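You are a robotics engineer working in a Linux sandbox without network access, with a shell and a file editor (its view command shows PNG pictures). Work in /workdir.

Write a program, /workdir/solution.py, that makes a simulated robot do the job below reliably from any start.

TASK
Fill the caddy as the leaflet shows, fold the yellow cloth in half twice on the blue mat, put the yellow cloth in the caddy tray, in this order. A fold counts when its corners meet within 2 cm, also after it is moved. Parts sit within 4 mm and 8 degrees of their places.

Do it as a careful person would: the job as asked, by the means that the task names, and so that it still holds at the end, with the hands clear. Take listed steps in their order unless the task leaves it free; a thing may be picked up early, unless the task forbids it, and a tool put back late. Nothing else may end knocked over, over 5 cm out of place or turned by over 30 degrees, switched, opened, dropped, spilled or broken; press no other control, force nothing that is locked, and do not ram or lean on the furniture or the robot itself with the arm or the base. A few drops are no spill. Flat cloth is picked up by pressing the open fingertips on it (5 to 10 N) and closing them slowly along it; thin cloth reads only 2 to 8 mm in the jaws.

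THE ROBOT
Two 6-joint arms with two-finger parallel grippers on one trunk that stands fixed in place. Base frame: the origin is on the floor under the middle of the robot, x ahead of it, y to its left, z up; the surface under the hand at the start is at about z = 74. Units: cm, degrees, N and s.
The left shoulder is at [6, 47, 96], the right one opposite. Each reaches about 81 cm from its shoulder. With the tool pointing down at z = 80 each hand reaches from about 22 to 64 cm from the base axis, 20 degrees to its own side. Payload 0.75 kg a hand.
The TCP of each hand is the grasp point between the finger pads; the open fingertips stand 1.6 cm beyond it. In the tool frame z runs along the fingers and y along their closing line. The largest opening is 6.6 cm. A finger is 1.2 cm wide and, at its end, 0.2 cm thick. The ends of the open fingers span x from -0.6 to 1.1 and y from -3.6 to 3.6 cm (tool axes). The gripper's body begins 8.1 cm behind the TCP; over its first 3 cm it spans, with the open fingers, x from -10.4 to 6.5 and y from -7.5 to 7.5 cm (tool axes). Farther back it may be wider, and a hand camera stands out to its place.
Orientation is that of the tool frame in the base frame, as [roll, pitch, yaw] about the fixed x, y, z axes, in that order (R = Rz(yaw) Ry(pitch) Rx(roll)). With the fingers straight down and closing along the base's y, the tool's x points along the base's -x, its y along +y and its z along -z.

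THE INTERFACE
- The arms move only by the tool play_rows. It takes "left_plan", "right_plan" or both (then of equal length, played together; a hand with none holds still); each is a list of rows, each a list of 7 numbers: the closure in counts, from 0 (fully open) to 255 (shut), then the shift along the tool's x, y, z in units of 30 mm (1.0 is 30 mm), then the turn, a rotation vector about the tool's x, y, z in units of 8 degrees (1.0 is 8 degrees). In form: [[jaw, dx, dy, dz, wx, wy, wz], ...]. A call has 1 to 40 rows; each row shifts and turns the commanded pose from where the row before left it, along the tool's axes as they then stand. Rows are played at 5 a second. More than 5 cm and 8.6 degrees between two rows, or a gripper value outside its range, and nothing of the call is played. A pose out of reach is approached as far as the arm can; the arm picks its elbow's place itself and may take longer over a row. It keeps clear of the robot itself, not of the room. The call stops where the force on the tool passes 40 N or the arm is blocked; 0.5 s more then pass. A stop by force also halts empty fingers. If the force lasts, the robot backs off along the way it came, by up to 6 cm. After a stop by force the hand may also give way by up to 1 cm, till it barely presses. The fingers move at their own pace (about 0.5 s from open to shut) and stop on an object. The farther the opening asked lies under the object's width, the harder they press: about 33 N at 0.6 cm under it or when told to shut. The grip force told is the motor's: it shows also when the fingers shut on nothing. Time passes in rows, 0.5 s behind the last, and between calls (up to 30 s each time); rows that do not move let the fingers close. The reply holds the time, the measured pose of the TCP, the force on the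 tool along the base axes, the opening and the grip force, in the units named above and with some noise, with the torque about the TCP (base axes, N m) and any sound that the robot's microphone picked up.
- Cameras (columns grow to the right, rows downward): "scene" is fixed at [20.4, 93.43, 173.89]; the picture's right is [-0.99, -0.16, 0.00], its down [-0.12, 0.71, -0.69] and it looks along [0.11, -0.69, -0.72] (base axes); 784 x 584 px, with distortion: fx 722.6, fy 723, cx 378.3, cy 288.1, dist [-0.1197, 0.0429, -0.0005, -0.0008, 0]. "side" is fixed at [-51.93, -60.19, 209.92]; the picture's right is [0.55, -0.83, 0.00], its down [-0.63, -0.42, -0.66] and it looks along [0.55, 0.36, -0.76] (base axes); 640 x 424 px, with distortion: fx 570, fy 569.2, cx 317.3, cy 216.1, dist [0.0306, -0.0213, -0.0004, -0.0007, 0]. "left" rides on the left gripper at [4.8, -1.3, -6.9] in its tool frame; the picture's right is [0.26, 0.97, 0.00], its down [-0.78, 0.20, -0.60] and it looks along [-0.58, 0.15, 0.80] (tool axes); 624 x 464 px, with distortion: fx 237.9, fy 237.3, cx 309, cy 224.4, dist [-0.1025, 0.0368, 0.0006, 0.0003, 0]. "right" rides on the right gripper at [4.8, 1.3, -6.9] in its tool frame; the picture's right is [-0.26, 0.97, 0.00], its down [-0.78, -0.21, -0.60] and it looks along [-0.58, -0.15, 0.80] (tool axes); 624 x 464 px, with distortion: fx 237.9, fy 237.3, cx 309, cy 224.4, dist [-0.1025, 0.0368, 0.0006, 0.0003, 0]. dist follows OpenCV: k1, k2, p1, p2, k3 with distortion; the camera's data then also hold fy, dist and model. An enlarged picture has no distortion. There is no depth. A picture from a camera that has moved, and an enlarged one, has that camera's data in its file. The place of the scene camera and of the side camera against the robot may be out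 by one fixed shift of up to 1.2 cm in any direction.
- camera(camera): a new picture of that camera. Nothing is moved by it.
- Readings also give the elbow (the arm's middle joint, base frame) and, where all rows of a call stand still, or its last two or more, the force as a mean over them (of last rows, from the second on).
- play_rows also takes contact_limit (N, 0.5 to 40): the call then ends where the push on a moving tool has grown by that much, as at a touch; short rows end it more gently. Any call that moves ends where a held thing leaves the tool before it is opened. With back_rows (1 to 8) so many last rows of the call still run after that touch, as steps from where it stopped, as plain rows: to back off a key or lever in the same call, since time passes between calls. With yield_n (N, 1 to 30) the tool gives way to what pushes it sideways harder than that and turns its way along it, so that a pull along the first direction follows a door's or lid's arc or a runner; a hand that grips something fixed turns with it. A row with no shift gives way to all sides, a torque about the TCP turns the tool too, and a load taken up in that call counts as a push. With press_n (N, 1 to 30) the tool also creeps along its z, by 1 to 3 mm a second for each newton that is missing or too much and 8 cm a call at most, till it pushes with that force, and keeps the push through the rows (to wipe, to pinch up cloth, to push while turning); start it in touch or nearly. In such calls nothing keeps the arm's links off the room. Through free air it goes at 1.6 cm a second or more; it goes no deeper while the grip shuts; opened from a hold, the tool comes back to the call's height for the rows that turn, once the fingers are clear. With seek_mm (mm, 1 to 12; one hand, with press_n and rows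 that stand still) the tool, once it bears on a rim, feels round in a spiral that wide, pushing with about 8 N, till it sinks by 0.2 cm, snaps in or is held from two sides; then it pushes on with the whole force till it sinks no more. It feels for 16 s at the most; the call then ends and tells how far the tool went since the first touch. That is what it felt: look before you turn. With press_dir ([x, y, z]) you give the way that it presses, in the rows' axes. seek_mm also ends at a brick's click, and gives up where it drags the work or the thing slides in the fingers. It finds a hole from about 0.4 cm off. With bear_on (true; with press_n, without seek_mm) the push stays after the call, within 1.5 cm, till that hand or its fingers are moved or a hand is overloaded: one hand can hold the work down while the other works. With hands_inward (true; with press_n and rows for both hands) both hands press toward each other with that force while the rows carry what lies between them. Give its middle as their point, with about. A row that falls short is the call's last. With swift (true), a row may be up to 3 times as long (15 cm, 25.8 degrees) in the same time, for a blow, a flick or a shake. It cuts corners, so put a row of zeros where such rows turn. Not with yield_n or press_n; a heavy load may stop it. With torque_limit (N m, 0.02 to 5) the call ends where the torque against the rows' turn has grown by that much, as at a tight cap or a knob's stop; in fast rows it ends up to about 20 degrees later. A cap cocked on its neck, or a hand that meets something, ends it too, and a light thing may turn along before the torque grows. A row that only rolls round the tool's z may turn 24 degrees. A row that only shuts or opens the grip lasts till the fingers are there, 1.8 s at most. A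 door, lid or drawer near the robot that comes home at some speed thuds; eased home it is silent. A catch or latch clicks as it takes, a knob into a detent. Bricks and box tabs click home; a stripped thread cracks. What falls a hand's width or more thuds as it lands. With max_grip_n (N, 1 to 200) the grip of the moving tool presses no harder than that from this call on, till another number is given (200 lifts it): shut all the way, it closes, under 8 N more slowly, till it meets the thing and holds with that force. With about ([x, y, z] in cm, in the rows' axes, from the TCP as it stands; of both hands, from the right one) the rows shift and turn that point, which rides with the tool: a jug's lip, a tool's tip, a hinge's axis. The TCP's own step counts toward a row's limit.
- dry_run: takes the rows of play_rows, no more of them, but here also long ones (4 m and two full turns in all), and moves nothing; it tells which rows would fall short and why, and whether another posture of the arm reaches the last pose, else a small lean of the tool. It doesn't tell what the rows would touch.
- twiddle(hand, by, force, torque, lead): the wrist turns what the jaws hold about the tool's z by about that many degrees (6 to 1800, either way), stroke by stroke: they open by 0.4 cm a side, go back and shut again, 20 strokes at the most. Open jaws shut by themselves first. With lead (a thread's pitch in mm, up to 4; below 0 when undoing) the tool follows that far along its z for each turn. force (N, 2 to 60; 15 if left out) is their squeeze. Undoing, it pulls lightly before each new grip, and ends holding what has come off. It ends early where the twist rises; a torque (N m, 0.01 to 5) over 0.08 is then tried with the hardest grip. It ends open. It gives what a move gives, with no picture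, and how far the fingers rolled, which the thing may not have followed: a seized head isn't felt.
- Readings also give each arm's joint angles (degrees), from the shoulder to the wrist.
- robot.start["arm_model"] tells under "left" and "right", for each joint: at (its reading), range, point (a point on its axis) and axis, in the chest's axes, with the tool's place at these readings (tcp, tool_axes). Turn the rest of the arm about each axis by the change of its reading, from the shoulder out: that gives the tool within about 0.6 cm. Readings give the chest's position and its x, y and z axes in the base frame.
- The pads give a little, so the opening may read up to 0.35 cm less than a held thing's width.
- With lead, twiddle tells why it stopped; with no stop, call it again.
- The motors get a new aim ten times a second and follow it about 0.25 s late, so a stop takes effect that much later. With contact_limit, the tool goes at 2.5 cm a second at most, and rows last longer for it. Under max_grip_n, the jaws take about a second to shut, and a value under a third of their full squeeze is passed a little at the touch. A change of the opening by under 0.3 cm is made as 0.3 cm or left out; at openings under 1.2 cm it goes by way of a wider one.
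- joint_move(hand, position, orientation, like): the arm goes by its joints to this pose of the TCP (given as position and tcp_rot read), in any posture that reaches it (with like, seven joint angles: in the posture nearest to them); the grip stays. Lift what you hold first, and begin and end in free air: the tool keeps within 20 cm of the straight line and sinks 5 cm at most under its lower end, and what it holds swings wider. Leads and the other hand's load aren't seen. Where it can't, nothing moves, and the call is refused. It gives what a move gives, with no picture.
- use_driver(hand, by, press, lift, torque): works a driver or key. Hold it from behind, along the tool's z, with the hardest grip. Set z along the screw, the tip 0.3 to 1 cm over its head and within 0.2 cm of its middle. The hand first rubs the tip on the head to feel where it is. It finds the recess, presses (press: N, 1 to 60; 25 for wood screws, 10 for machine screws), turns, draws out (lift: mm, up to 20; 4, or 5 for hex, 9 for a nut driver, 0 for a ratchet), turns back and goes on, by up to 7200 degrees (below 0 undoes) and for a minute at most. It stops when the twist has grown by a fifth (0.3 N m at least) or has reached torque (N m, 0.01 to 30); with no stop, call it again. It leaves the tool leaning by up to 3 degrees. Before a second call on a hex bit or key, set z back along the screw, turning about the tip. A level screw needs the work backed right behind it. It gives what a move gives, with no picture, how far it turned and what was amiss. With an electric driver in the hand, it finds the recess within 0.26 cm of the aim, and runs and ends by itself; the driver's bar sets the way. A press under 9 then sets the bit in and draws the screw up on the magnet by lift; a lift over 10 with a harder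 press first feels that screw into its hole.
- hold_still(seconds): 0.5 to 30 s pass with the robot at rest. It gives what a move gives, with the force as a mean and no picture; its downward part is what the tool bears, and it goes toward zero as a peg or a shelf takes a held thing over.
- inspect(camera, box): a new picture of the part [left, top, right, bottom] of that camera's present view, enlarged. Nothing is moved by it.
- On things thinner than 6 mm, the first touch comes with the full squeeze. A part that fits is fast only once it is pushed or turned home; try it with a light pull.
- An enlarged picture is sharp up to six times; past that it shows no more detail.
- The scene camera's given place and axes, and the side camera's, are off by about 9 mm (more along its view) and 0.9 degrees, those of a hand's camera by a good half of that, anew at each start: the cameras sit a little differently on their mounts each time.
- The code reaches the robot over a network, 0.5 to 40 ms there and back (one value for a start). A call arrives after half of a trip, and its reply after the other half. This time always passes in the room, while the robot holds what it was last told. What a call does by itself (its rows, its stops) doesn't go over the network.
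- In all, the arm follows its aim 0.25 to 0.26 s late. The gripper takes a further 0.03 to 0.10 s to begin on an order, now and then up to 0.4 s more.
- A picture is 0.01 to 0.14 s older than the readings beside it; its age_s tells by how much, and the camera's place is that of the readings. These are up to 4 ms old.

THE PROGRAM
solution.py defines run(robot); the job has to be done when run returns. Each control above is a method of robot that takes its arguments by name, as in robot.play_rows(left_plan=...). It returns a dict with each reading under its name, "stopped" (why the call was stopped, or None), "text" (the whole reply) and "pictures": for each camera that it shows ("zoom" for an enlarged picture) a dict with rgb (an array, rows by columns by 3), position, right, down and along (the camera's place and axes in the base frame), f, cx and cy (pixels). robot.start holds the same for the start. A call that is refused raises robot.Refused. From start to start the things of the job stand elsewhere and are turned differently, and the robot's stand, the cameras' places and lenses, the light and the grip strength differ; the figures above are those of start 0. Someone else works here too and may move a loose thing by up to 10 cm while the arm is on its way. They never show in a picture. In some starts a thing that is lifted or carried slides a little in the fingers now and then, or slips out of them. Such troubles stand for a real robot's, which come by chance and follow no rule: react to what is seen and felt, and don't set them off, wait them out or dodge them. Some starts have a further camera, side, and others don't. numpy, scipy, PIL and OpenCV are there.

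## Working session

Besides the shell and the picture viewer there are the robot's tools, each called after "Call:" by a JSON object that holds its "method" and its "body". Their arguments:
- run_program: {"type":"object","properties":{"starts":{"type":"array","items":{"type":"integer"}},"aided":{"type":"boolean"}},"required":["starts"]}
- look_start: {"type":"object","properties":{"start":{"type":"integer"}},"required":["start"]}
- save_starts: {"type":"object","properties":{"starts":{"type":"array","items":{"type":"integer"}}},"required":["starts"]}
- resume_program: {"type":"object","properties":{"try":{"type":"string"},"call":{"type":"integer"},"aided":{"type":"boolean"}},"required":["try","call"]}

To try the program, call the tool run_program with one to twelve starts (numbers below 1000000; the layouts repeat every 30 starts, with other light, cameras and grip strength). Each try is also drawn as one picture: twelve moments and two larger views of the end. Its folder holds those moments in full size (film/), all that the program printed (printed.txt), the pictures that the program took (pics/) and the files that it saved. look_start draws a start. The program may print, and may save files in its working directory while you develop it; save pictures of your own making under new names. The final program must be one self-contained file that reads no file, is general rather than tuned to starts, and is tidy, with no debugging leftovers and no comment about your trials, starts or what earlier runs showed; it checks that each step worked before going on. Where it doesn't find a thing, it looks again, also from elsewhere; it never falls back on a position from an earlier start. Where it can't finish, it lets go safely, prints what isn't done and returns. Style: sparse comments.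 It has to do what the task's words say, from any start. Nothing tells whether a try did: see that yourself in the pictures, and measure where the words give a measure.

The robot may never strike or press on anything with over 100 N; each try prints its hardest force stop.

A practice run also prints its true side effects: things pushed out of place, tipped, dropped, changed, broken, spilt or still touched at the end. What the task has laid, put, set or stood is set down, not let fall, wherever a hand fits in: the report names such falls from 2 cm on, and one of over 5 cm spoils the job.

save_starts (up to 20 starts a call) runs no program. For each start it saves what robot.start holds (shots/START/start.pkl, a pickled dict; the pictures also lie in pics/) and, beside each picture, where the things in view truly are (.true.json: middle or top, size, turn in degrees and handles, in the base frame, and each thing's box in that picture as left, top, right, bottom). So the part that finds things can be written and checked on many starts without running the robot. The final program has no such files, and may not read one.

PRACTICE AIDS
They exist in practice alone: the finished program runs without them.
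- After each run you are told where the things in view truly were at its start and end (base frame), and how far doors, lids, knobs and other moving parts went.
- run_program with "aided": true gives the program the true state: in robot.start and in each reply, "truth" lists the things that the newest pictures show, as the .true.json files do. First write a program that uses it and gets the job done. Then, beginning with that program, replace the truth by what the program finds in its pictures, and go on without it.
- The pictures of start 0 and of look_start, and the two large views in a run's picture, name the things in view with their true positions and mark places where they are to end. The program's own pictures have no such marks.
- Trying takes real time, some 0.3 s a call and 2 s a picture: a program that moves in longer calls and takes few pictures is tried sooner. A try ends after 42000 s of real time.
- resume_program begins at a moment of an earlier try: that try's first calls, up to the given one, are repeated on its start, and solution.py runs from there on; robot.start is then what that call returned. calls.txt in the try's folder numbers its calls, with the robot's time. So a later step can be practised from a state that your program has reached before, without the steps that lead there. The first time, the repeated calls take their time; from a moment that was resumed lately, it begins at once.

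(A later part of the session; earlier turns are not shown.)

```bash
cd /workdir; sed -n 620,680p src/p7_fold.py; cat src/p6_cloth.py
```

```text
                    return place
        raise Trouble("the right hand does not reach past the caddy")

    def store(self, square):
        """Pinch the folded cloth at its closed corner and draw it low over the wall, so that it trails into the tray."""
        right, tray = self.right, self.tray
        goal = self.launch(tray)
        self.slide(min(self.left, right, key=lambda arm: norm(goal[:2] - arm.shoulder[:2])), square, goal)
        square = self.find_square(goal)
        spot = square[:2] + BEAK * heading(square[2] + 45)
        tool = self.pinches(right, spot, [square[2] - 135])[0][1]
        self.approach({right: tool})
        pinch({right: tool}, (6, right.OPEN))
        way, stops = placed(tray, [0, -0.5]) + (BEAK + 0.6) * unit(tray[:2] - spot) - spot, []
        turn = wrap(bearing(way) - square[2] - 40)
        for share, z in (0, 5), (0.12, 6), (0.3, 6), (0.5, 5), (0.7, 2.8), (0.85, 2.1), (1, 1.2):
            point, spin = at_height(spot + share * way, TABLE + z), tool[5] + turn * (1 - np.exp(-3 * share))
            stops.append(self.clear(right, dangling(right, point, spin, (1 - share) * tool[3:5]), 0.8))
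        self.retake = self.take_from_tray
        sweep({right: stops}, 1.5)
        mark('drawn', right, gap=10 * right.gap)  # dev
        release(right)
        return bearing(way) - 45

    def check_tray(self, yaw):
        tray = self.tray
        patch = Patch([self.peer(self.right, tray, 30)], tray, FLOOR + 0.7, ["dark"])
        over, outline = outside(tray, TRAY_SIZE, patch.rim).max(), patch.outline(yaw)
        mark('stored', None, over=over, area=patch.area, sides=outline.sides, lack=norm(outline.tips - outline.corners), yaw=outline.yaw - tray[2], mid=local(tray, patch.middle))  # dev
        if over > 0.7 or not 0.2 < patch.area / CLOTH ** 2 < 0.28:
            raise Trouble("the cloth does not lie folded in the tray")
        self.stand_by()
        self.check_corners(np.r_[outline.corners.mean(0), outline.yaw], FLOOR)

    def fold_and_store(self):
        strip = self.first_fold(self.lay_flat())
        yaw = self.store(self.second_fold(self.change_grip(strip)))
        self.check_tray(yaw)
        if self.table.return_caddy():
            self.check_tray(yaw)

    def finish(self, mishaps):
        """Start over until the cloth lies well folded in the tray."""
        for _ in range(14):
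            begin(self)  # dev
            try:
                return self.fold_and_store()
            except mishaps as trouble:
                failed(trouble)  # dev
                print(f"Starting over with the cloth: {trouble}.")
            for step in (self.left.untangle, self.right.untangle, self.put_down, self.arrange):
                with suppress(*mishaps):
                    step()
        raise Trouble("the cloth could not be folded well enough")


# ---------------------------------------------------------------- seeing and holding cloth

CLOTH = 29.5
CREASE = CLOTH / 2
CORNERS = CLOTH * np.array([(0, 0), (1, 0), (1, 1), (0, 1)])
TIP = 1.6

# Its corners go round from the near right by the far right; tips are the rim's nearest points to them.
Outline = namedtuple("Outline", "corners tips sides yaw")


class Patch:
    """The cloth as it lies on the table, seen from above."""

    CELL = 0.15

    def __init__(self, views, near, level=MAT_TOP + 0.3, grounds=("blue", "wood")):
        spots = grid(near, 45, self.CELL)
        yellow, ground = np.zeros((2,) + spots.shape[:2], bool)
        for view in views:
            pixels = view.project(at_height(spots, level))
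            yellow |= sample(view.mask("yellow"), pixels) > 0.5
            ground |= sample(sum(map(view.mask, grounds)) > 0, pixels) > 0.5
        ground = cv2.morphologyEx(np.uint8(ground), cv2.MORPH_OPEN, disc(2)) > 0
        mask = ndimage.binary_fill_holes(largest(cv2.morphologyEx(np.uint8(yellow & ~ground), cv2.MORPH_CLOSE, disc(2))))
        self.points, self.area = spots[mask], mask.sum() * self.CELL ** 2
        if self.area < 15:
            raise Trouble("the cloth is not in view")
        columns, rows = cv2.findContours(np.uint8(mask), cv2.RETR_EXTERNAL, cv2.CHAIN_APPROX_NONE)[0][0][:, 0].T
        self.middle, self.rim = self.points.mean(0), spots[rows, columns]
        self.bare = cv2.dilate(np.uint8(ground), disc(5))[rows, columns] > 0
        self.tree = KDTree(self.points)

    def inward(self, point, radius=4):
        return unit(self.points[self.tree.query_ball_point(point, radius)].mean(0) - point)

    def end(self, near):
        """The place of the right corner of a strip that runs away from about here, and how far its end is from square."""
        def misfit(points, width=CREASE):
            x, y = np.moveaxis(points, -1, 0)
            return np.where(x < 7, np.max([-x, -y, y - width], 0), 2)

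        rim, shifts, options = self.rim[self.bare], grid((0, 0), 8, 0.5).reshape(-1, 1, 2), []
        for place in near + np.outer(range(-30, 31, 3), (0, 0, 1)):
            cost = np.minimum(np.abs(misfit(local(place, rim[::3]) - shifts)), 0.8).sum(-1)
            options.append((cost.min(), np.r_[placed(place, shifts[cost.argmin(), 0]), place[2], CREASE]))
        start = min(options, key=first)[1]
        rim = rim[(np.abs(misfit(local(start, rim))) < 1.3) & (local(start, rim)[:, 0] < 5)]
        place = robust_fit(lambda fit: misfit(local(fit, rim), fit[3]), start, start, (2, 2, 5, 0.08), 0.2)[0][:3]
        edge = placed(place, [(0, y) for y in range(1, 13)])
        return place, self.tree.query(edge)[0]

    def farthest(self, way):
        return self.rim[self.rim @ way > (self.rim @ way).max() - 0.1].mean(0)

    def outline(self, yaw):
        """The four straight sides that fit the rim."""
        yaw += wrap(cv2.minAreaRect(np.float32(self.rim))[2] - yaw, 90)
        ends, lines = [self.farthest(heading(yaw + turn)) for turn in (-135, -45, 45, 135, -135)], []
        for start, end in zip(ends, ends[1:]):
            along, aside = local(np.r_[(start + end) / 2, bearing(end - start)], self.rim).T
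            side = self.rim[(np.abs(along) < 0.4 * norm(end - start)) & (aside < 4)]
            line = cv2.fitLine(np.float32([start, *side, end]), cv2.DIST_HUBER, 0.3, 0.01, 0.01)[:, 0]
            lines.append(np.cross([*line[2:], 1], [*line[:2], 0]) * np.sign(line[:2] @ (end - start)))
        corners = np.cross(np.roll(lines, 1, 0), lines)
        corners = corners[:, :2] / np.maximum(corners[:, 2:], 0.01)
        return Outline(corners, self.nearest(corners), norm(np.roll(corners, -1, 0) - corners), yaw)

    def square(self, outline):
        """The place of the near right corner if the cloth lay open, with its near edge where it is."""
        def misfit(place):
            x, y = local(place, self.rim[::2]).T
            off = np.max([-x, x - CLOTH, -y, y - CLOTH], 0)
            return np.maximum(off, 3 * off)

        right, left = outline.corners[[0, 3]]
        yaw = bearing(left - right) - 90
        starts = [np.r_[corner, yaw] for corner in (right, left - CLOTH * unit(left - right))]
        places = [robust_fit(misfit, start, start, (2, 2, 5), 0.2)[0] for start in starts]
        return min(places, key=lambda place: np.minimum(np.abs(misfit(place)), 1).sum())

    def nearest(self, points):
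        return self.rim[KDTree(self.rim).query(points)[1]]


def largest(mask):
    labels, _ = ndimage.label(mask)
    return labels == 1 + np.bincount(labels.ravel(), minlength=2)[1:].argmax()


def lowest_corner(views, grip, depth):
    """A point so far above the lowest one of the cloth that hangs from the grip."""
    heights = np.arange(max(grip[2] - 1.45 * CLOTH, RIM + 2), grip[2] - 0.3 * CLOTH, 0.3)
    spots = np.array([at_height(grid(grip, 13, 0.3), z) for z in heights])
    votes, fingers = np.zeros(spots.shape[:3]), np.all([view.mask("dark") for view in views], 0)
    for view in views:
        near = cv2.dilate(cv2.erode(np.uint8(view.mask("yellow")), disc(1)), disc(16))
        yellow = cv2.dilate(cv2.erode(near & view.mask("straw"), disc(1)), disc(3))
        votes += sample(np.maximum(yellow, 0.6 * fingers), view.project(spots))
    hull = spots[largest(votes > 2.5)]
    if len(hull) < 300:
        raise Trouble("the hanging cloth's lowest corner was not seen")
    tip = np.median(hull[hull[:, 2] < hull[0, 2] + 0.1], 0)
    return tip + depth * unit(hull[norm(hull - tip) < 3.5].mean(0) - tip)


def layer_tips(view, spots):
    """The spots where two edges of cloth start, about along the rows and the columns of the grid."""
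    pixels = view.project(spots)
    light = np.log(sample(view.rgb[..., :2].mean(-1), pixels) + 8)
    slopes = np.stack([ndimage.gaussian_filter(light, 1.2, order) for order in ((0, 1), (1, 0))], -1)
    cloth = cv2.dilate(np.uint8(sample(view.mask("yellow"), pixels) > 0.5), disc(2)) * view.shows(pixels, 8)

    def starts(way, inward):
        step = np.float32(slopes @ heading(inward))
        shading = cv2.resize(cv2.medianBlur(step[::3, ::3], 5), step.shape, interpolation=cv2.INTER_NEAREST)
        edge = step - np.maximum(shading, 0) - 1.5 * np.abs(slopes @ heading(way))
        edge = cv2.dilate(np.clip(edge / 0.02, 0, 1) * cloth, disc(1))
        along = [ndimage.shift(edge, -cells * heading(way)[::-1], order=0) for cells in range(4, 28, 2)]
        return np.reshape(along, (3, 4, *edge.shape)).mean(1).min(0)

    rows, columns = ([starts(way + turn, 90 - way + turn) for turn in range(-36, 37, 4)] for way in (0, 90))
    score = np.minimum(rows, ndimage.maximum_filter1d(columns, 13, 0)).max(0)
    labels, count = ndimage.label(score > 0.35)
    return spots[tuple(np.int32(ndimage.center_of_mass(score, labels, range(1, count + 1))).reshape(-1, 2).T)]


def corner_spread(view, corner, yaw):
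    """How far apart the layers' tips are at this corner, given that the upper ones lie higher."""
    tips = layer_tips(view, placed(np.r_[corner[:2], yaw], at_height(grid((0.8, 0.8), 3.9, 0.03), corner[2])))
    ray = corner - view.frame[:3, 3]
    return np.min([norm(tips[:, None] - tips + z * ray / ray[2]) for z in (-0.5, 0.5)], 0).max(initial=0)


def yellow_spots(view, spots):
    return spots[ndimage.binary_opening(sample(view.mask("yellow"), view.project(spots)) > 0.5, iterations=2)]


def fingertips(arm):
    return (arm.tool @ [0, 0, TIP, 1])[:3]


def check_hold(*arms):
    for arm in arms:
        if not 0.035 < arm.gap < 1.5:
            raise Trouble(f"the {arm.name} hand does not hold the cloth")


def hand_cloud(arm, tool):
    matrix, wrist = pose_frame(tool), backed(tool, arm.HAND)[:3]
    way = at_height(-arm.outward(wrist), 0.5)
    forearm = wrist + block((0, 12), (-3, 3), (-3, 3)) @ [way, at_height(left_of(way), 0), (0, 0, 1)]
    return np.concatenate([hand_points(arm.OPEN) @ matrix[:3, :3].T + matrix[:3, 3], forearm])


def dangling(arm, point, spin, lean=(0, 0)):
    """The pose with the fingertips at this point in the air, leaning farther out only where it must."""
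    out = arm.outward(point)
    most = min(48 + 3 * (point[2] - TABLE), 90) - lean @ out
    for short in range(30):
        for tilt in sorted(np.arange(-40, max(most, 1), 3), key=abs):
            tool = backed(pose(point[:2] - short * out, point[2], spin, lean + tilt * out), TIP)
            if arm.stretch(tool) < 60 and arm.reaches(tool, 57.5 + norm(tool[3:5]) / 18):
                return tool
    raise Trouble(f"the {arm.name} hand cannot hold the cloth there")


def reachable(arm, tool):
    return dangling(arm, backed(tool, -TIP)[:3], tool[5], tool[3:5])


def tilted(point, spin, tilt):
    """The pose with both fingertips at this point."""
    return backed(pose(point, point[2], spin, tilt * heading(spin)), TIP)


def level(point, way, back=0):
    """The pose with level fingers that point this way, at the point or so far short of it."""
    return backed(pose(point, point[2], way, 90 * heading(way)), back)


def flat_hold(point, way, pitch, splay, opening=0, camera=-1):
    """A hand's pose on the end of a strip that runs this way, with that end turned up by the pitch.

    The lower fingertip is at the point. The camera is on the hand's right (-1) or left (1).
    """
    dive = np.interp(pitch, (25, 90, 180), (40, 0, -28))
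    axes = rot([0, 0, way]) @ rot([0, pitch, 0]) @ rot([0, 0, splay]) @ rot([0, dive, 0])
    middle = point + opening / 2 * axes[:, 2] * np.sign(axes[2, 2])
    return backed(frame_pose(frame(middle, axes[:, [1, 2, 0]] * [camera, camera, 1])), TIP)


def off_stand(arm, tool, point):
    """The shift that keeps this point of the hand clear of the stand's edge by the arm's own readings too."""
    off = (arm.chain(arm.joints_for(tool)) @ np.linalg.inv(pose_frame(tool)) @ [*point, 1])[:3] - [STAND_FRONT, 0, STAND_TOP]
    normal = np.array([1, 0, 0] if off[2] < 0.2 else [0.88, 0, 0.47])
    return np.r_[max(0.65 - off @ normal, 0) * normal, 0, 0, 0]


def sweep(stops, step=3.0, wait=1):
    """Move one or both hands through their stops, keeping time with each other."""
    legs = {arm: arm.route(poses) for arm, poses in stops.items()}
    counts = row_count(np.diff(list(legs.values()), axis=1), step).max(0)
    paths = {arm: sum(map(arm.leg, poses, poses[1:], counts), []) for arm, poses in legs.items()}
    holders = [arm for arm in paths if arm.opening == 0 and arm.gap > 0.08]
    for _ in range(4):
        stopped = follow(paths, wait=wait)
        if not stopped and all(norm(arm.pose[:3] - path[-1][:3]) < 5 for arm, path in paths.items()):
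            return
        check_hold(*holders)
        if "left the tool" not in (stopped or ""):
            mark('short', None, why=stopped, off=[arm.pose - path[-1] for arm, path in paths.items()])  # dev
            break
        done = sum(norm(np.array(path)[:, :3] - arm.pose[:3]) for arm, path in paths.items()).argmin()
        paths = {arm: path[done:] for arm, path in paths.items()}
    raise Trouble("a move was stopped")


def press(plans, force):
    """Play rows with the fingertips of one or both hands pressed down."""
    down = unit(-sum(arm.tool[2, :3] for arm in plans)).tolist()
    reply = next(iter(plans)).robot.play_rows(
        **{f"{arm.name}_plan": rows for arm, rows in plans.items()}, press_n=force, press_dir=down)
    for arm in plans:
        arm.note(reply)
    if reply["stopped"] and "left the tool" not in reply["stopped"]:
        raise Trouble("a hand was stopped on the cloth")


def stroke(arm, way, opening, count):
    """Rows that take the hand this way along the table while its jaws go to the opening."""
    step, rows = np.r_[at_height(way, 0) @ arm.tool[:3, :3] / 3 / count, 0, 0, 0], []
    for arm.opening in np.linspace(arm.opening, opening, count + 1)[1:]:
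        rows.append(arm.row(step))
    return rows + [arm.row()]


def gliding(arm, way, turn):
    """Rows that take the fingertips this way along the table while they turn."""
    tips = fingertips(arm)
    frames = [frame(tips + share * at_height(way, 0), rot([0, 0, share * turn])) @ frame(-tips, np.eye(3)) @ arm.tool
              for share in np.linspace(0, 1, min(int(max(norm(way), abs(turn) / 4)) + 3, 40))]
    return [*map(arm.row, steps_between(np.array(frames))), arm.row()]


def rocking(arm, angle):
    return [arm.row((0, 0, 0, angle / 8, 0, 0)), arm.row()]


def slope(arm):
    """By how many degrees the fingertips are out of level."""
    return np.degrees(-arm.tool[2, 1] / arm.tool[2, 2])


def touch(tools, opening, force):
    for arm in tools:
        arm.opening = opening
    sweep({arm: [shifted(tool, z=1.5)] for arm, tool in tools.items()})
    for arm, tool in tools.items():
        arm.settle(shifted(tool, z=0.6), 0.2, 3, height=0.4)
    press({arm: [arm.row()] * 5 for arm in tools}, force)


def pinch(tools, openings, force=8):
    """Pinch up cloth, from ever wider openings until it holds. A narrow one takes only the top layer."""
    for count, opening in enumerate(openings, 1):
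        touch(tools, opening, force)
        mark('pressed', None, aim=np.array([backed(t, -TIP)[:2] for t in tools.values()]))  # dev
        press({arm: rocking(arm, slope(arm)) + stroke(arm, (0, 0), 0, 6) for arm in tools}, force)
        follow({arm: [shifted(arm.pose, z=z) for z in (0, 0.7, 1.4, 2.2)] for arm in tools}, wait=1)
        mark('pinched', None, opening=opening, gap=[10 * arm.gap for arm in tools])  # dev
        if all(0.11 < arm.gap < (0.6 if count < len(openings) else 1.5) for arm in tools):
            return
    for arm in tools:
        arm.jaws(opening)
    raise Trouble("a hand does not get hold of the cloth")


def clamp(arm):
    """Bring the upper finger down on the lower one."""
    step, rows = (0, -np.sign(arm.tool[2, 1]) * arm.opening / 48, 0, 0, 0, 0), []
    for arm.opening in np.linspace(arm.opening, 0, 9)[1:]:
        rows.append(arm.row(step))
    arm.play(rows + [arm.row()] * 2)
    if arm.gap > 1:
        arm.opening = arm.gap
        arm.jaws(0, rows=6)


def unclamp(*arms):
    """Draw the lower fingers out from under the cloth."""
    for arm in arms:
        arm.opening = 1.5
    way = (0, 0.5), (0, 0.5), (2.5, 1.2), (2.5, 9)
    sweep({arm: [shifted(arm.pose, -back * unit(arm.pose[3:5]), z) for back, z in way] for arm in arms}, 1.5)


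def release(*arms, way=(0, 0)):
    for arm in arms:
        arm.opening = 2.5
    sweep({arm: [arm.pose] * 2 for arm in arms})
    follow({arm: [reachable(arm, shifted(arm.pose, np.multiply(way, min(z / 4, 1)), z)) for z in (2, 4, 7, 11)]
            for arm in arms})
```

```bash
cd /workdir; cat src/p1_core.py; cat dev/hook.py
```

```text
"""Fill the caddy, fold the yellow cloth twice on the mat and lay it in the caddy's tray.

Lengths are in cm and angles in degrees. A tool pose is [x, y, z, lean_x, lean_y, spin]:
the fingers point down, are spun about the vertical and then lean toward (lean_x, lean_y).
"""
from collections import namedtuple
from contextlib import suppress
from itertools import product

import cv2
import numpy as np
from scipy import ndimage
from scipy.spatial import KDTree
from scipy.spatial.transform import Rotation

TABLE = 74.0
MAT_TOP = TABLE + 0.15
MAT_SIZE = np.array([40.0, 37.0])
MAT_COLOUR = np.float32([74, 104, 135])
CADDY_SIZE = np.array([24.0, 26.8])
WALL_TOP = TABLE + 2.2
RIM = TABLE + 3.0
FLOOR = TABLE + 0.4
TRAY_SIZE = np.array([23.0, 19.8])
WELL_ROW, TRAY_ROW = 10.4, -3.0
STAND_FRONT, STAND_TOP = 17.5, 83.0

# In the leaflet's order. Each is a round body with a cap; well is its place along the caddy's row.
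Item = namedtuple("Item", "name colour label width shoulder cap cap_width height well")
ITEMS = (
    Item("air duster", "red", "red", 4.4, 9.6, "red", 1.4, 11.8, -8.6),
    Item("putty pot", "green", "green", 3.8, 5.6, "green", 3.8, 5.6, -3.2),
    Item("screen spray", "teal", "teal", 3.2, 7.8, "white", 1.7, 10.6, 1.6),
    Item("swab tube", "white", "dark", 2.7, 8.1, "white", 2.7, 8.1, 5.9),
    Item("keyboard brush", "orange", "orange", 2.2, 5.4, "brown", 1.8, 7.7, 9.7),
)


class Trouble(Exception):
    """A step did not work."""


# ---------------------------------------------------------------- geometry

def first(pair):
    return pair[0]


def norm(v):
    return np.linalg.norm(v, axis=-1)


def unit(v):
    return np.asarray(v) / np.maximum(norm(v), 1e-9)[..., None]


def heading(angle):
    return np.stack([np.cos(np.radians(angle)), np.sin(np.radians(angle))], -1)


def bearing(v):
    return np.degrees(np.arctan2(v[..., 1], v[..., 0]))


def left_of(v):
    return np.stack([-v[..., 1], v[..., 0]], -1)


def wrap(angle, period=360):
    return (angle + period / 2) % period - period / 2


def at_height(xy, z):
    xy = np.asarray(xy, float)[..., :2]
    return np.concatenate([xy, np.broadcast_to(np.asarray(z)[..., None], xy[..., :1].shape)], -1)


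def placed(place, points):
    """Points of a thing that stands at place = [x, y, yaw], in the base frame."""
    points = np.array(points, float)
    ex = heading(place[2])
    points[..., :2] = place[:2] + points[..., :1] * ex + points[..., 1:2] * left_of(ex)
    return points


def rot(vector):
    return Rotation.from_rotvec(np.radians(vector)).as_matrix()


def frame(position, axes):
    out = np.zeros(np.shape(axes)[:-2] + (4, 4))
    out[..., :3, :3], out[..., :3, 3], out[..., 3, 3] = axes, position, 1
    return out


def pose(xy, z, spin, lean=(0, 0)):
    return np.array([xy[0], xy[1], z, lean[0], lean[1], spin], float)


def shifted(tool, xy=(0, 0), z=0):
    return tool + [xy[0], xy[1], z, 0, 0, 0]


def raised(tool, z):
    return shifted(tool, z=max(z - tool[2], 0))


def pose_frame(tool):
    return frame(tool[:3], rot([tool[4], -tool[3], 0]) @ rot([0, 0, tool[5]]) @ np.diag([-1, 1, -1]))


def frame_pose(matrix):
    along = matrix[:3, 2]
    lean = unit(along[:2]) * np.degrees(np.arctan2(norm(along[:2]), -along[2]))
    spin = bearing(-rot([-lean[1], lean[0], 0]) @ matrix[:3, 0])
    return np.r_[matrix[:3, 3], lean, spin]


def robust_fit(misfit, start, mean, spread, noise, rounds=6):
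    """Gauss-Newton with a Gaussian prior and Cauchy weights. Gives the fit and its covariance."""
    x = np.array(start, float)
    prior = 1 / np.asarray(spread, float) ** 2
    for _ in range(rounds):
        r = misfit(x)
        slope = np.stack([(misfit(x + 1e-3 * e) - r) / 1e-3 for e in np.eye(len(x))], 1)
        step = np.zeros(len(x))
        for _ in range(4):
            left = r + slope @ step
            scale = 2 * max(noise, np.median(np.abs(left)))
            weight = 1 / (1 + (left / scale) ** 2) / noise ** 2
            normal = slope.T @ (weight[:, None] * slope) + np.diag(prior)
            step = -np.linalg.solve(normal, slope.T @ (weight * r) + prior * (x - mean))
        x += step
        if np.abs(slope @ step).max() < 0.1 * noise:
            break
    return x, np.linalg.inv(normal)


# ---------------------------------------------------------------- arms

class Arm:
    """One arm. Its poses are true ones: the readings corrected by the fitted errors."""

    UPPER, CRANK, FORE, HAND = 30.585, 11.227, 30.0, 19.98
    OPEN = 6.6
    FRICTION = np.array([0.15, 1.0, 0.4, 0.2, 0.25, 0.15])
    LIMITS = np.array([[-172, -100, 4, -172, -102, -172], [172, 69.8, 175, 172, 124, 172]])
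    # joint zeros, shift and tilt of the base, shift and turn of the camera
    ERROR_SPREAD = np.array([1, 1, 1, 3, 3, 3, .5, .5, .15, .3, .3, .6, .6, .6, .4, .4, .4])

    def __init__(self, robot, name):
        self.robot, self.name = robot, name
        self.side = 1 if name == "left" else -1
        self.shoulder = np.array([6.0, 47.0 * self.side, 96.0])
        self.error = np.zeros(len(self.ERROR_SPREAD))
        self.balance = np.ones(3, np.float32)
        self.lead = np.zeros(6)
        self.note(robot.start)
        self.opening = self.OPEN if self.grip < 5 else 0.0

    def note(self, reply):
        def read(key):
            return np.array(reply[f"{self.name}_{key}"], float)
        self.joints = np.delete(read("joint angles"), 2)
        self.joints[[0, 3, 5]] *= -self.side
        self.reading = frame(read("position"),
                             Rotation.from_euler("xyz", read("tcp_rot"), degrees=True).as_matrix())
        self.gap, self.grip, self.force = read("finger_gap"), read("grasp_force"), read("force")

    def chain(self, joints):
        waist, upper, elbow, twist, pitch, roll = np.moveaxis(np.radians(joints), -1, 0)
        bent, fore = upper + np.radians(self.CRANK), upper + elbow
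        out = self.UPPER * np.sin(bent) + self.FORE * np.sin(fore)
        up = self.UPPER * np.cos(bent) + self.FORE * np.cos(fore)
        axes = (Rotation.from_euler("ZY", np.stack([waist, fore], -1))
                * Rotation.from_euler("ZYZ", np.stack([twist, pitch, roll], -1))).as_matrix()
        wrist = self.shoulder + np.stack([out * np.cos(waist), out * np.sin(waist), up], -1)
        return frame(wrist + self.HAND * axes[..., 2], axes)

    def base(self, error):
        tilt = rot([error[9], error[10], 0])
        return frame(self.shoulder + error[6:9] - tilt @ self.shoulder, tilt)

    def corrected(self, joints, reading, error):
        return (self.base(error) @ self.chain(joints + error[:6])
                @ np.linalg.inv(self.chain(joints)) @ reading)

    def camera(self, joints, reading, error):
        return self.corrected(joints, reading, error) @ frame(error[11:14], rot(error[14:]))

    @property
    def tool(self):
        return self.corrected(self.joints, self.reading, self.error)

    @property
    def pose(self):
        return self.unwound(frame_pose(self.tool))

    def outward(self, point):
        return unit(np.asarray(point)[..., :2] - self.shoulder[:2])

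    def unwound(self, tool):
        ahead = bearing(self.outward(tool))
        return np.r_[tool[:5], ahead + wrap(tool[5] - ahead)]

    def route(self, stops):
        """The present pose and the stops, with each wide spin going the way round that the wrist allows."""
        poses = np.array([self.pose, *map(self.unwound, stops)])
        poses[:, 5] = np.unwrap(poses[:, 5], discont=320, period=360)
        return poses

    def stretch(self, tool):
        """How far the wrist is from the shoulder in this pose."""
        target = np.linalg.inv(self.base(self.error)) @ pose_frame(tool)
        return norm(target[:3, 3] - self.HAND * target[:3, 2] - self.shoulder)

    def joints_for(self, tool):
        target = np.linalg.inv(self.base(self.error)) @ pose_frame(tool)
        wrist = target[:3, 3] - self.HAND * target[:3, 2] - self.shoulder
        a, b, c = self.UPPER, self.FORE, min(norm(wrist), self.UPPER + self.FORE - 0.2)
        waist = bearing(wrist)
        upper = np.degrees(np.arctan2(norm(wrist[:2]), wrist[2])
                           - np.arccos((a * a + c * c - b * b) / (2 * a * c))) - self.CRANK
        elbow = np.degrees(np.arccos((c * c - a * a - b * b) / (2 * a * b))) + self.CRANK
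        hand = rot([0, -upper - elbow, 0]) @ rot([0, 0, -waist]) @ target[:3, :3]
        twist = bearing(hand[:, 2])
        hand = rot([0, 0, -twist]) @ hand
        pitch, roll = np.degrees(np.arctan2([hand[0, 2], hand[1, 0]], [hand[2, 2], hand[1, 1]]))
        return np.array([waist, upper, elbow, twist, pitch, roll]) - self.error[:6]

    def reaches(self, tool, stretch=59.0):
        joints = self.joints_for(tool)
        return (22 < self.stretch(tool) < stretch and joints[1] < 68.5 and 12 < joints[4] < 120
                and abs(joints[3]) < 140 and abs(joints[5]) < 165)

    def turning(self, start, end, count):
        """Poses on which each joint turns evenly, so that the wrist never passes through straight."""
        joints = np.linspace(self.joints_for(start), self.joints_for(end), count + 1)[1:] + self.error[:6]
        return [raised(frame_pose(matrix), min(start[2], end[2])) for matrix in self.base(self.error) @ self.chain(joints)]

    def leg(self, start, end, count):
        line = list(np.linspace(start, end, count + 1)[1:])
        return line if min(self.joints_for(tool)[4] for tool in line) > 10 else self.turning(start, end, count)

    def aims(self, path):
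        """Joint aims for a path, each running ahead by what the joint's friction holds back."""
        joints = np.unwrap([self.joints_for(tool) for tool in [self.pose, *path]], period=360, axis=0)
        aims = [joints[0] + self.lead]
        for before, after in zip(joints, joints[1:]):
            self.lead = np.clip(self.lead + 3 * (after - before), -self.FRICTION, self.FRICTION)
            aims.append(after + self.lead)
        return np.clip(aims, *self.LIMITS)

    def row(self, step=(0, 0, 0, 0, 0, 0)):
        return [float(np.clip(255 * (1 - self.opening / self.OPEN), 0, 255)), *map(float, step)]

    def play(self, rows, **options):
        reply = self.robot.play_rows(**{f"{self.name}_plan": rows}, **options)
        self.note(reply)
        return reply

    def move(self, *stops, step=4.0, **options):
        poses, path = self.route(stops), []
        for start, end in zip(poses, poses[1:]):
            path += self.leg(start, end, row_count(end - start, step))
        return follow({self: path}, **options)

    def swing(self, tool, wait=1):
        count = int(np.abs(self.joints_for(tool) - self.joints_for(self.pose)).max() / 8) + 1
        return follow({self: self.turning(self.pose, tool, count)}, wait=wait)

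    def untangle(self):
        """Go back to the first posture if the elbow is straight or the wrist has flipped over."""
        if self.joints[2] < 15 or self.joints[4] < 0 or abs(self.joints[3]) > 150:
            self.play([self.row([*self.tool[2, :3], 0, 0, 0])] * 4)
            home = [list(self.robot.start[f"{self.name}_{key}"]) for key in ("position", "tcp_rot", "joint angles")]
            self.note(self.robot.joint_move(hand=self.name, position=home[0], orientation=home[1], like=home[2]))

    def settle(self, tool, within=0.12, tries=8, point=(0, 0, 0), height=None):
        """Correct until the given point of the tool is where this pose would have it."""
        for _ in range(tries):
            off = ((self.tool - pose_frame(tool)) @ [*point, 1])[:3]
            if norm(off[:2]) < within and abs(off[2]) < (height or 2 * within):
                return True
            self.move(tool, wait=1)
        return False

    def press(self, rows, force, **options):
        down = [float(part) for part in -self.tool[2, :3]]
        return self.play(rows, press_n=force, press_dir=down, **options)

    def jaws(self, opening, rows=1, wait=2, **options):
        plan = []
        for self.opening in np.linspace(self.opening, opening, rows + 1)[1:]:
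            plan.append(self.row())
        return self.play(plan + [self.row()] * wait, **options)


def row_count(ways, step):
    return np.maximum(norm(ways[..., :3]) / step, norm(ways[..., 3:]) / 7).astype(int) + 1


def steps_between(frames):
    local = np.linalg.inv(frames[:-1]) @ frames[1:]
    turns = Rotation.from_matrix(local[:, :3, :3]).as_rotvec(degrees=True)
    return np.c_[local[:, :3, 3] / 3, turns / 8]


def follow(paths, wait=0, **options):
    """Move one or both arms along paths of equal length. Gives why it stopped, or None."""
    aims = {arm: arm.aims(path) for arm, path in paths.items()}
    steps = np.array([steps_between(arm.chain(aim)) for arm, aim in aims.items()])
    turns = np.abs(np.diff(list(aims.values()), axis=1)).max(-1)
    parts = np.max([norm(steps[..., :3]) / 1.6, norm(steps[..., 3:]), turns / 25], (0, 1)).astype(int) + 1
    plans = {}
    for arm, aim in aims.items():
        fine = [aim[:1]] + [np.linspace(a, b, n + 1)[1:] for a, b, n in zip(aim, aim[1:], parts)]
        rows = [arm.row(step) for step in steps_between(arm.chain(np.concatenate(fine)))]
        plans[f"{arm.name}_plan"] = rows + [arm.row()] * wait
    for row in range(0, parts.sum() + wait, 40):
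        reply = arm.robot.play_rows(**{k: rows[row:row + 40] for k, rows in plans.items()}, **options)
        for arm in paths:
            arm.note(reply)
        if reply["stopped"]:
            return reply["stopped"]
    return None


import pickle, time
np.set_printoptions(precision=2, suppress=True, linewidth=200)
LOG = dict(views=[], ev=[]); T0 = time.time(); TRUTH = {}; LAST = {}; NCALL = [0]; NOW = [0]
def note_(*a):
    with open('log.txt', 'a') as f: print('[%d %.0f %.0f]' % (NCALL[0], NOW[0], time.time() - T0), *a, file=f)
def dump(): pickle.dump(LOG, open('log.pkl', 'wb'))
class Spy:
    def __init__(s, robot):
        s.r = robot; s.start = robot.start; s.Refused = robot.Refused; s.take(robot.start)
        LOG['start'] = {k: v for k, v in robot.start.items() if k != 'pictures'}
    def take(s, r):
        LAST.update({a: b for a, b in r.items() if a.startswith(('left_', 'right_'))})
        NOW[0] = r.get('time', NOW[0]) or 0
        for t in r.get('truth') or []: TRUTH[t['name']] = dict(t, at=NCALL[0])
    def __getattr__(s, k):
        def f(**kw):
            r = getattr(s.r, k)(**kw); NCALL[0] += 1; s.take(r)
            if r.get('stopped'): note_('STOP', k, r['stopped'])
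            if k == 'play_rows':
                x = [l for l in r['text'].split('\n') if not l.startswith(('left_', 'right_', 'time', 'chest'))]
                if any(w in ' '.join(x) for w in ('short', 'not ', 'reach', 'limit')): note_('TEXT', ' | '.join(x)[:400])
            for name, pic in (r.get('pictures') or {}).items():
                LOG['views'].append(dict(call=NCALL[0], cam=kw.get('camera'), pic={a: b for a, b in pic.items() if a != 'rgb'},
                    reply=dict(LAST, truth=r.get('truth'))))
            return r
        return f
def shot(robot, tag, cam='scene'):
    robot.camera(camera=cam); t = TRUTH['yellow cloth']; LOG['views'][-1]['tag'] = tag
    note_('SHOT', tag, t['at'] == NCALL[0], t['own_corners'], t['lies_open'], t['top_z'], {k: v for k, v in t.items() if k not in ('name', 'centre', 'corners', 'top_z', 'own_corners', 'lies_open', 'box', 'at')})
ROBOT = []; LOG['marks'] = []; CYCLE = [0]; P = {}
def mark(tag, arm=None, **kw):
    if arm is not None: look(arm)
    t = TRUTH.get('yellow cloth') or {}
    if arm is not None and t and t['at'] != NCALL[0] or tag in SHOTS: ROBOT[0].camera(camera='scene'); t = TRUTH.get('yellow cloth') or {}
    LOG['views'][-1]['tag'] = '%d %s' % (CYCLE[0], tag)
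    LOG['marks'].append(dict(kw, tag=tag, cycle=CYCLE[0], call=NCALL[0], t=NOW[0], view=len(LOG['views']) - 1, P=dict(P), arm=arm and arm.name,
        c=np.array(t.get('own_corners', np.zeros((4, 3)))), open=t.get('lies_open'), top=t.get('top_z'), fresh=t.get('at') == NCALL[0],
        **{a.name: dict(tool=a.tool, gap=float(a.gap), force=a.force) for a in ROBOT[1:]}))
    note_('MARK', tag, *['%.2f' % a.gap for a in ROBOT[1:]], kw)
SHOTS = set()
def where(item):
    t = TRUTH.get(item.name) or {}
    return np.r_[t.get('centre', [0, 0, 0]), t.get('tilt', 0)]
ZOOMS = []
def zoom(point, radius, cam='scene', tag=''):
    p = ROBOT[0].start['pictures'].get(cam) if 'pictures' in ROBOT[0].start else None
    p = p or LOG.setdefault('cam' + cam, None) or ROBOT[0].camera(camera=cam)['pictures'][cam]; LOG['cam' + cam] = {k: v for k, v in p.items() if k != 'rgb'}
    d = np.subtract(point, p['position']); w = d @ p['along']; u, v, r = p['cx'] + p['f'] * (d @ p['right']) / w, p['cy'] + p['f'] * (d @ p['down']) / w, p['f'] * radius / w
    im = ROBOT[0].inspect(camera=cam, box=[int(u - r), int(v - r), int(u + r), int(v + r)])['pictures']['zoom']['rgb']
    ZOOMS.append(cv2.putText(cv2.resize(np.ascontiguousarray(im[..., ::-1]), (400, 400), interpolation=cv2.INTER_AREA), tag, (4, 16), 0, .5, (255, 255, 255)))
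    z = ZOOMS + [0 * ZOOMS[0]] * (-len(ZOOMS) % 3); cv2.imwrite('zooms.png', np.vstack([np.hstack(z[i:i + 3]) for i in range(0, len(z), 3)]))
    mark('zoom', None, at=tag)
```

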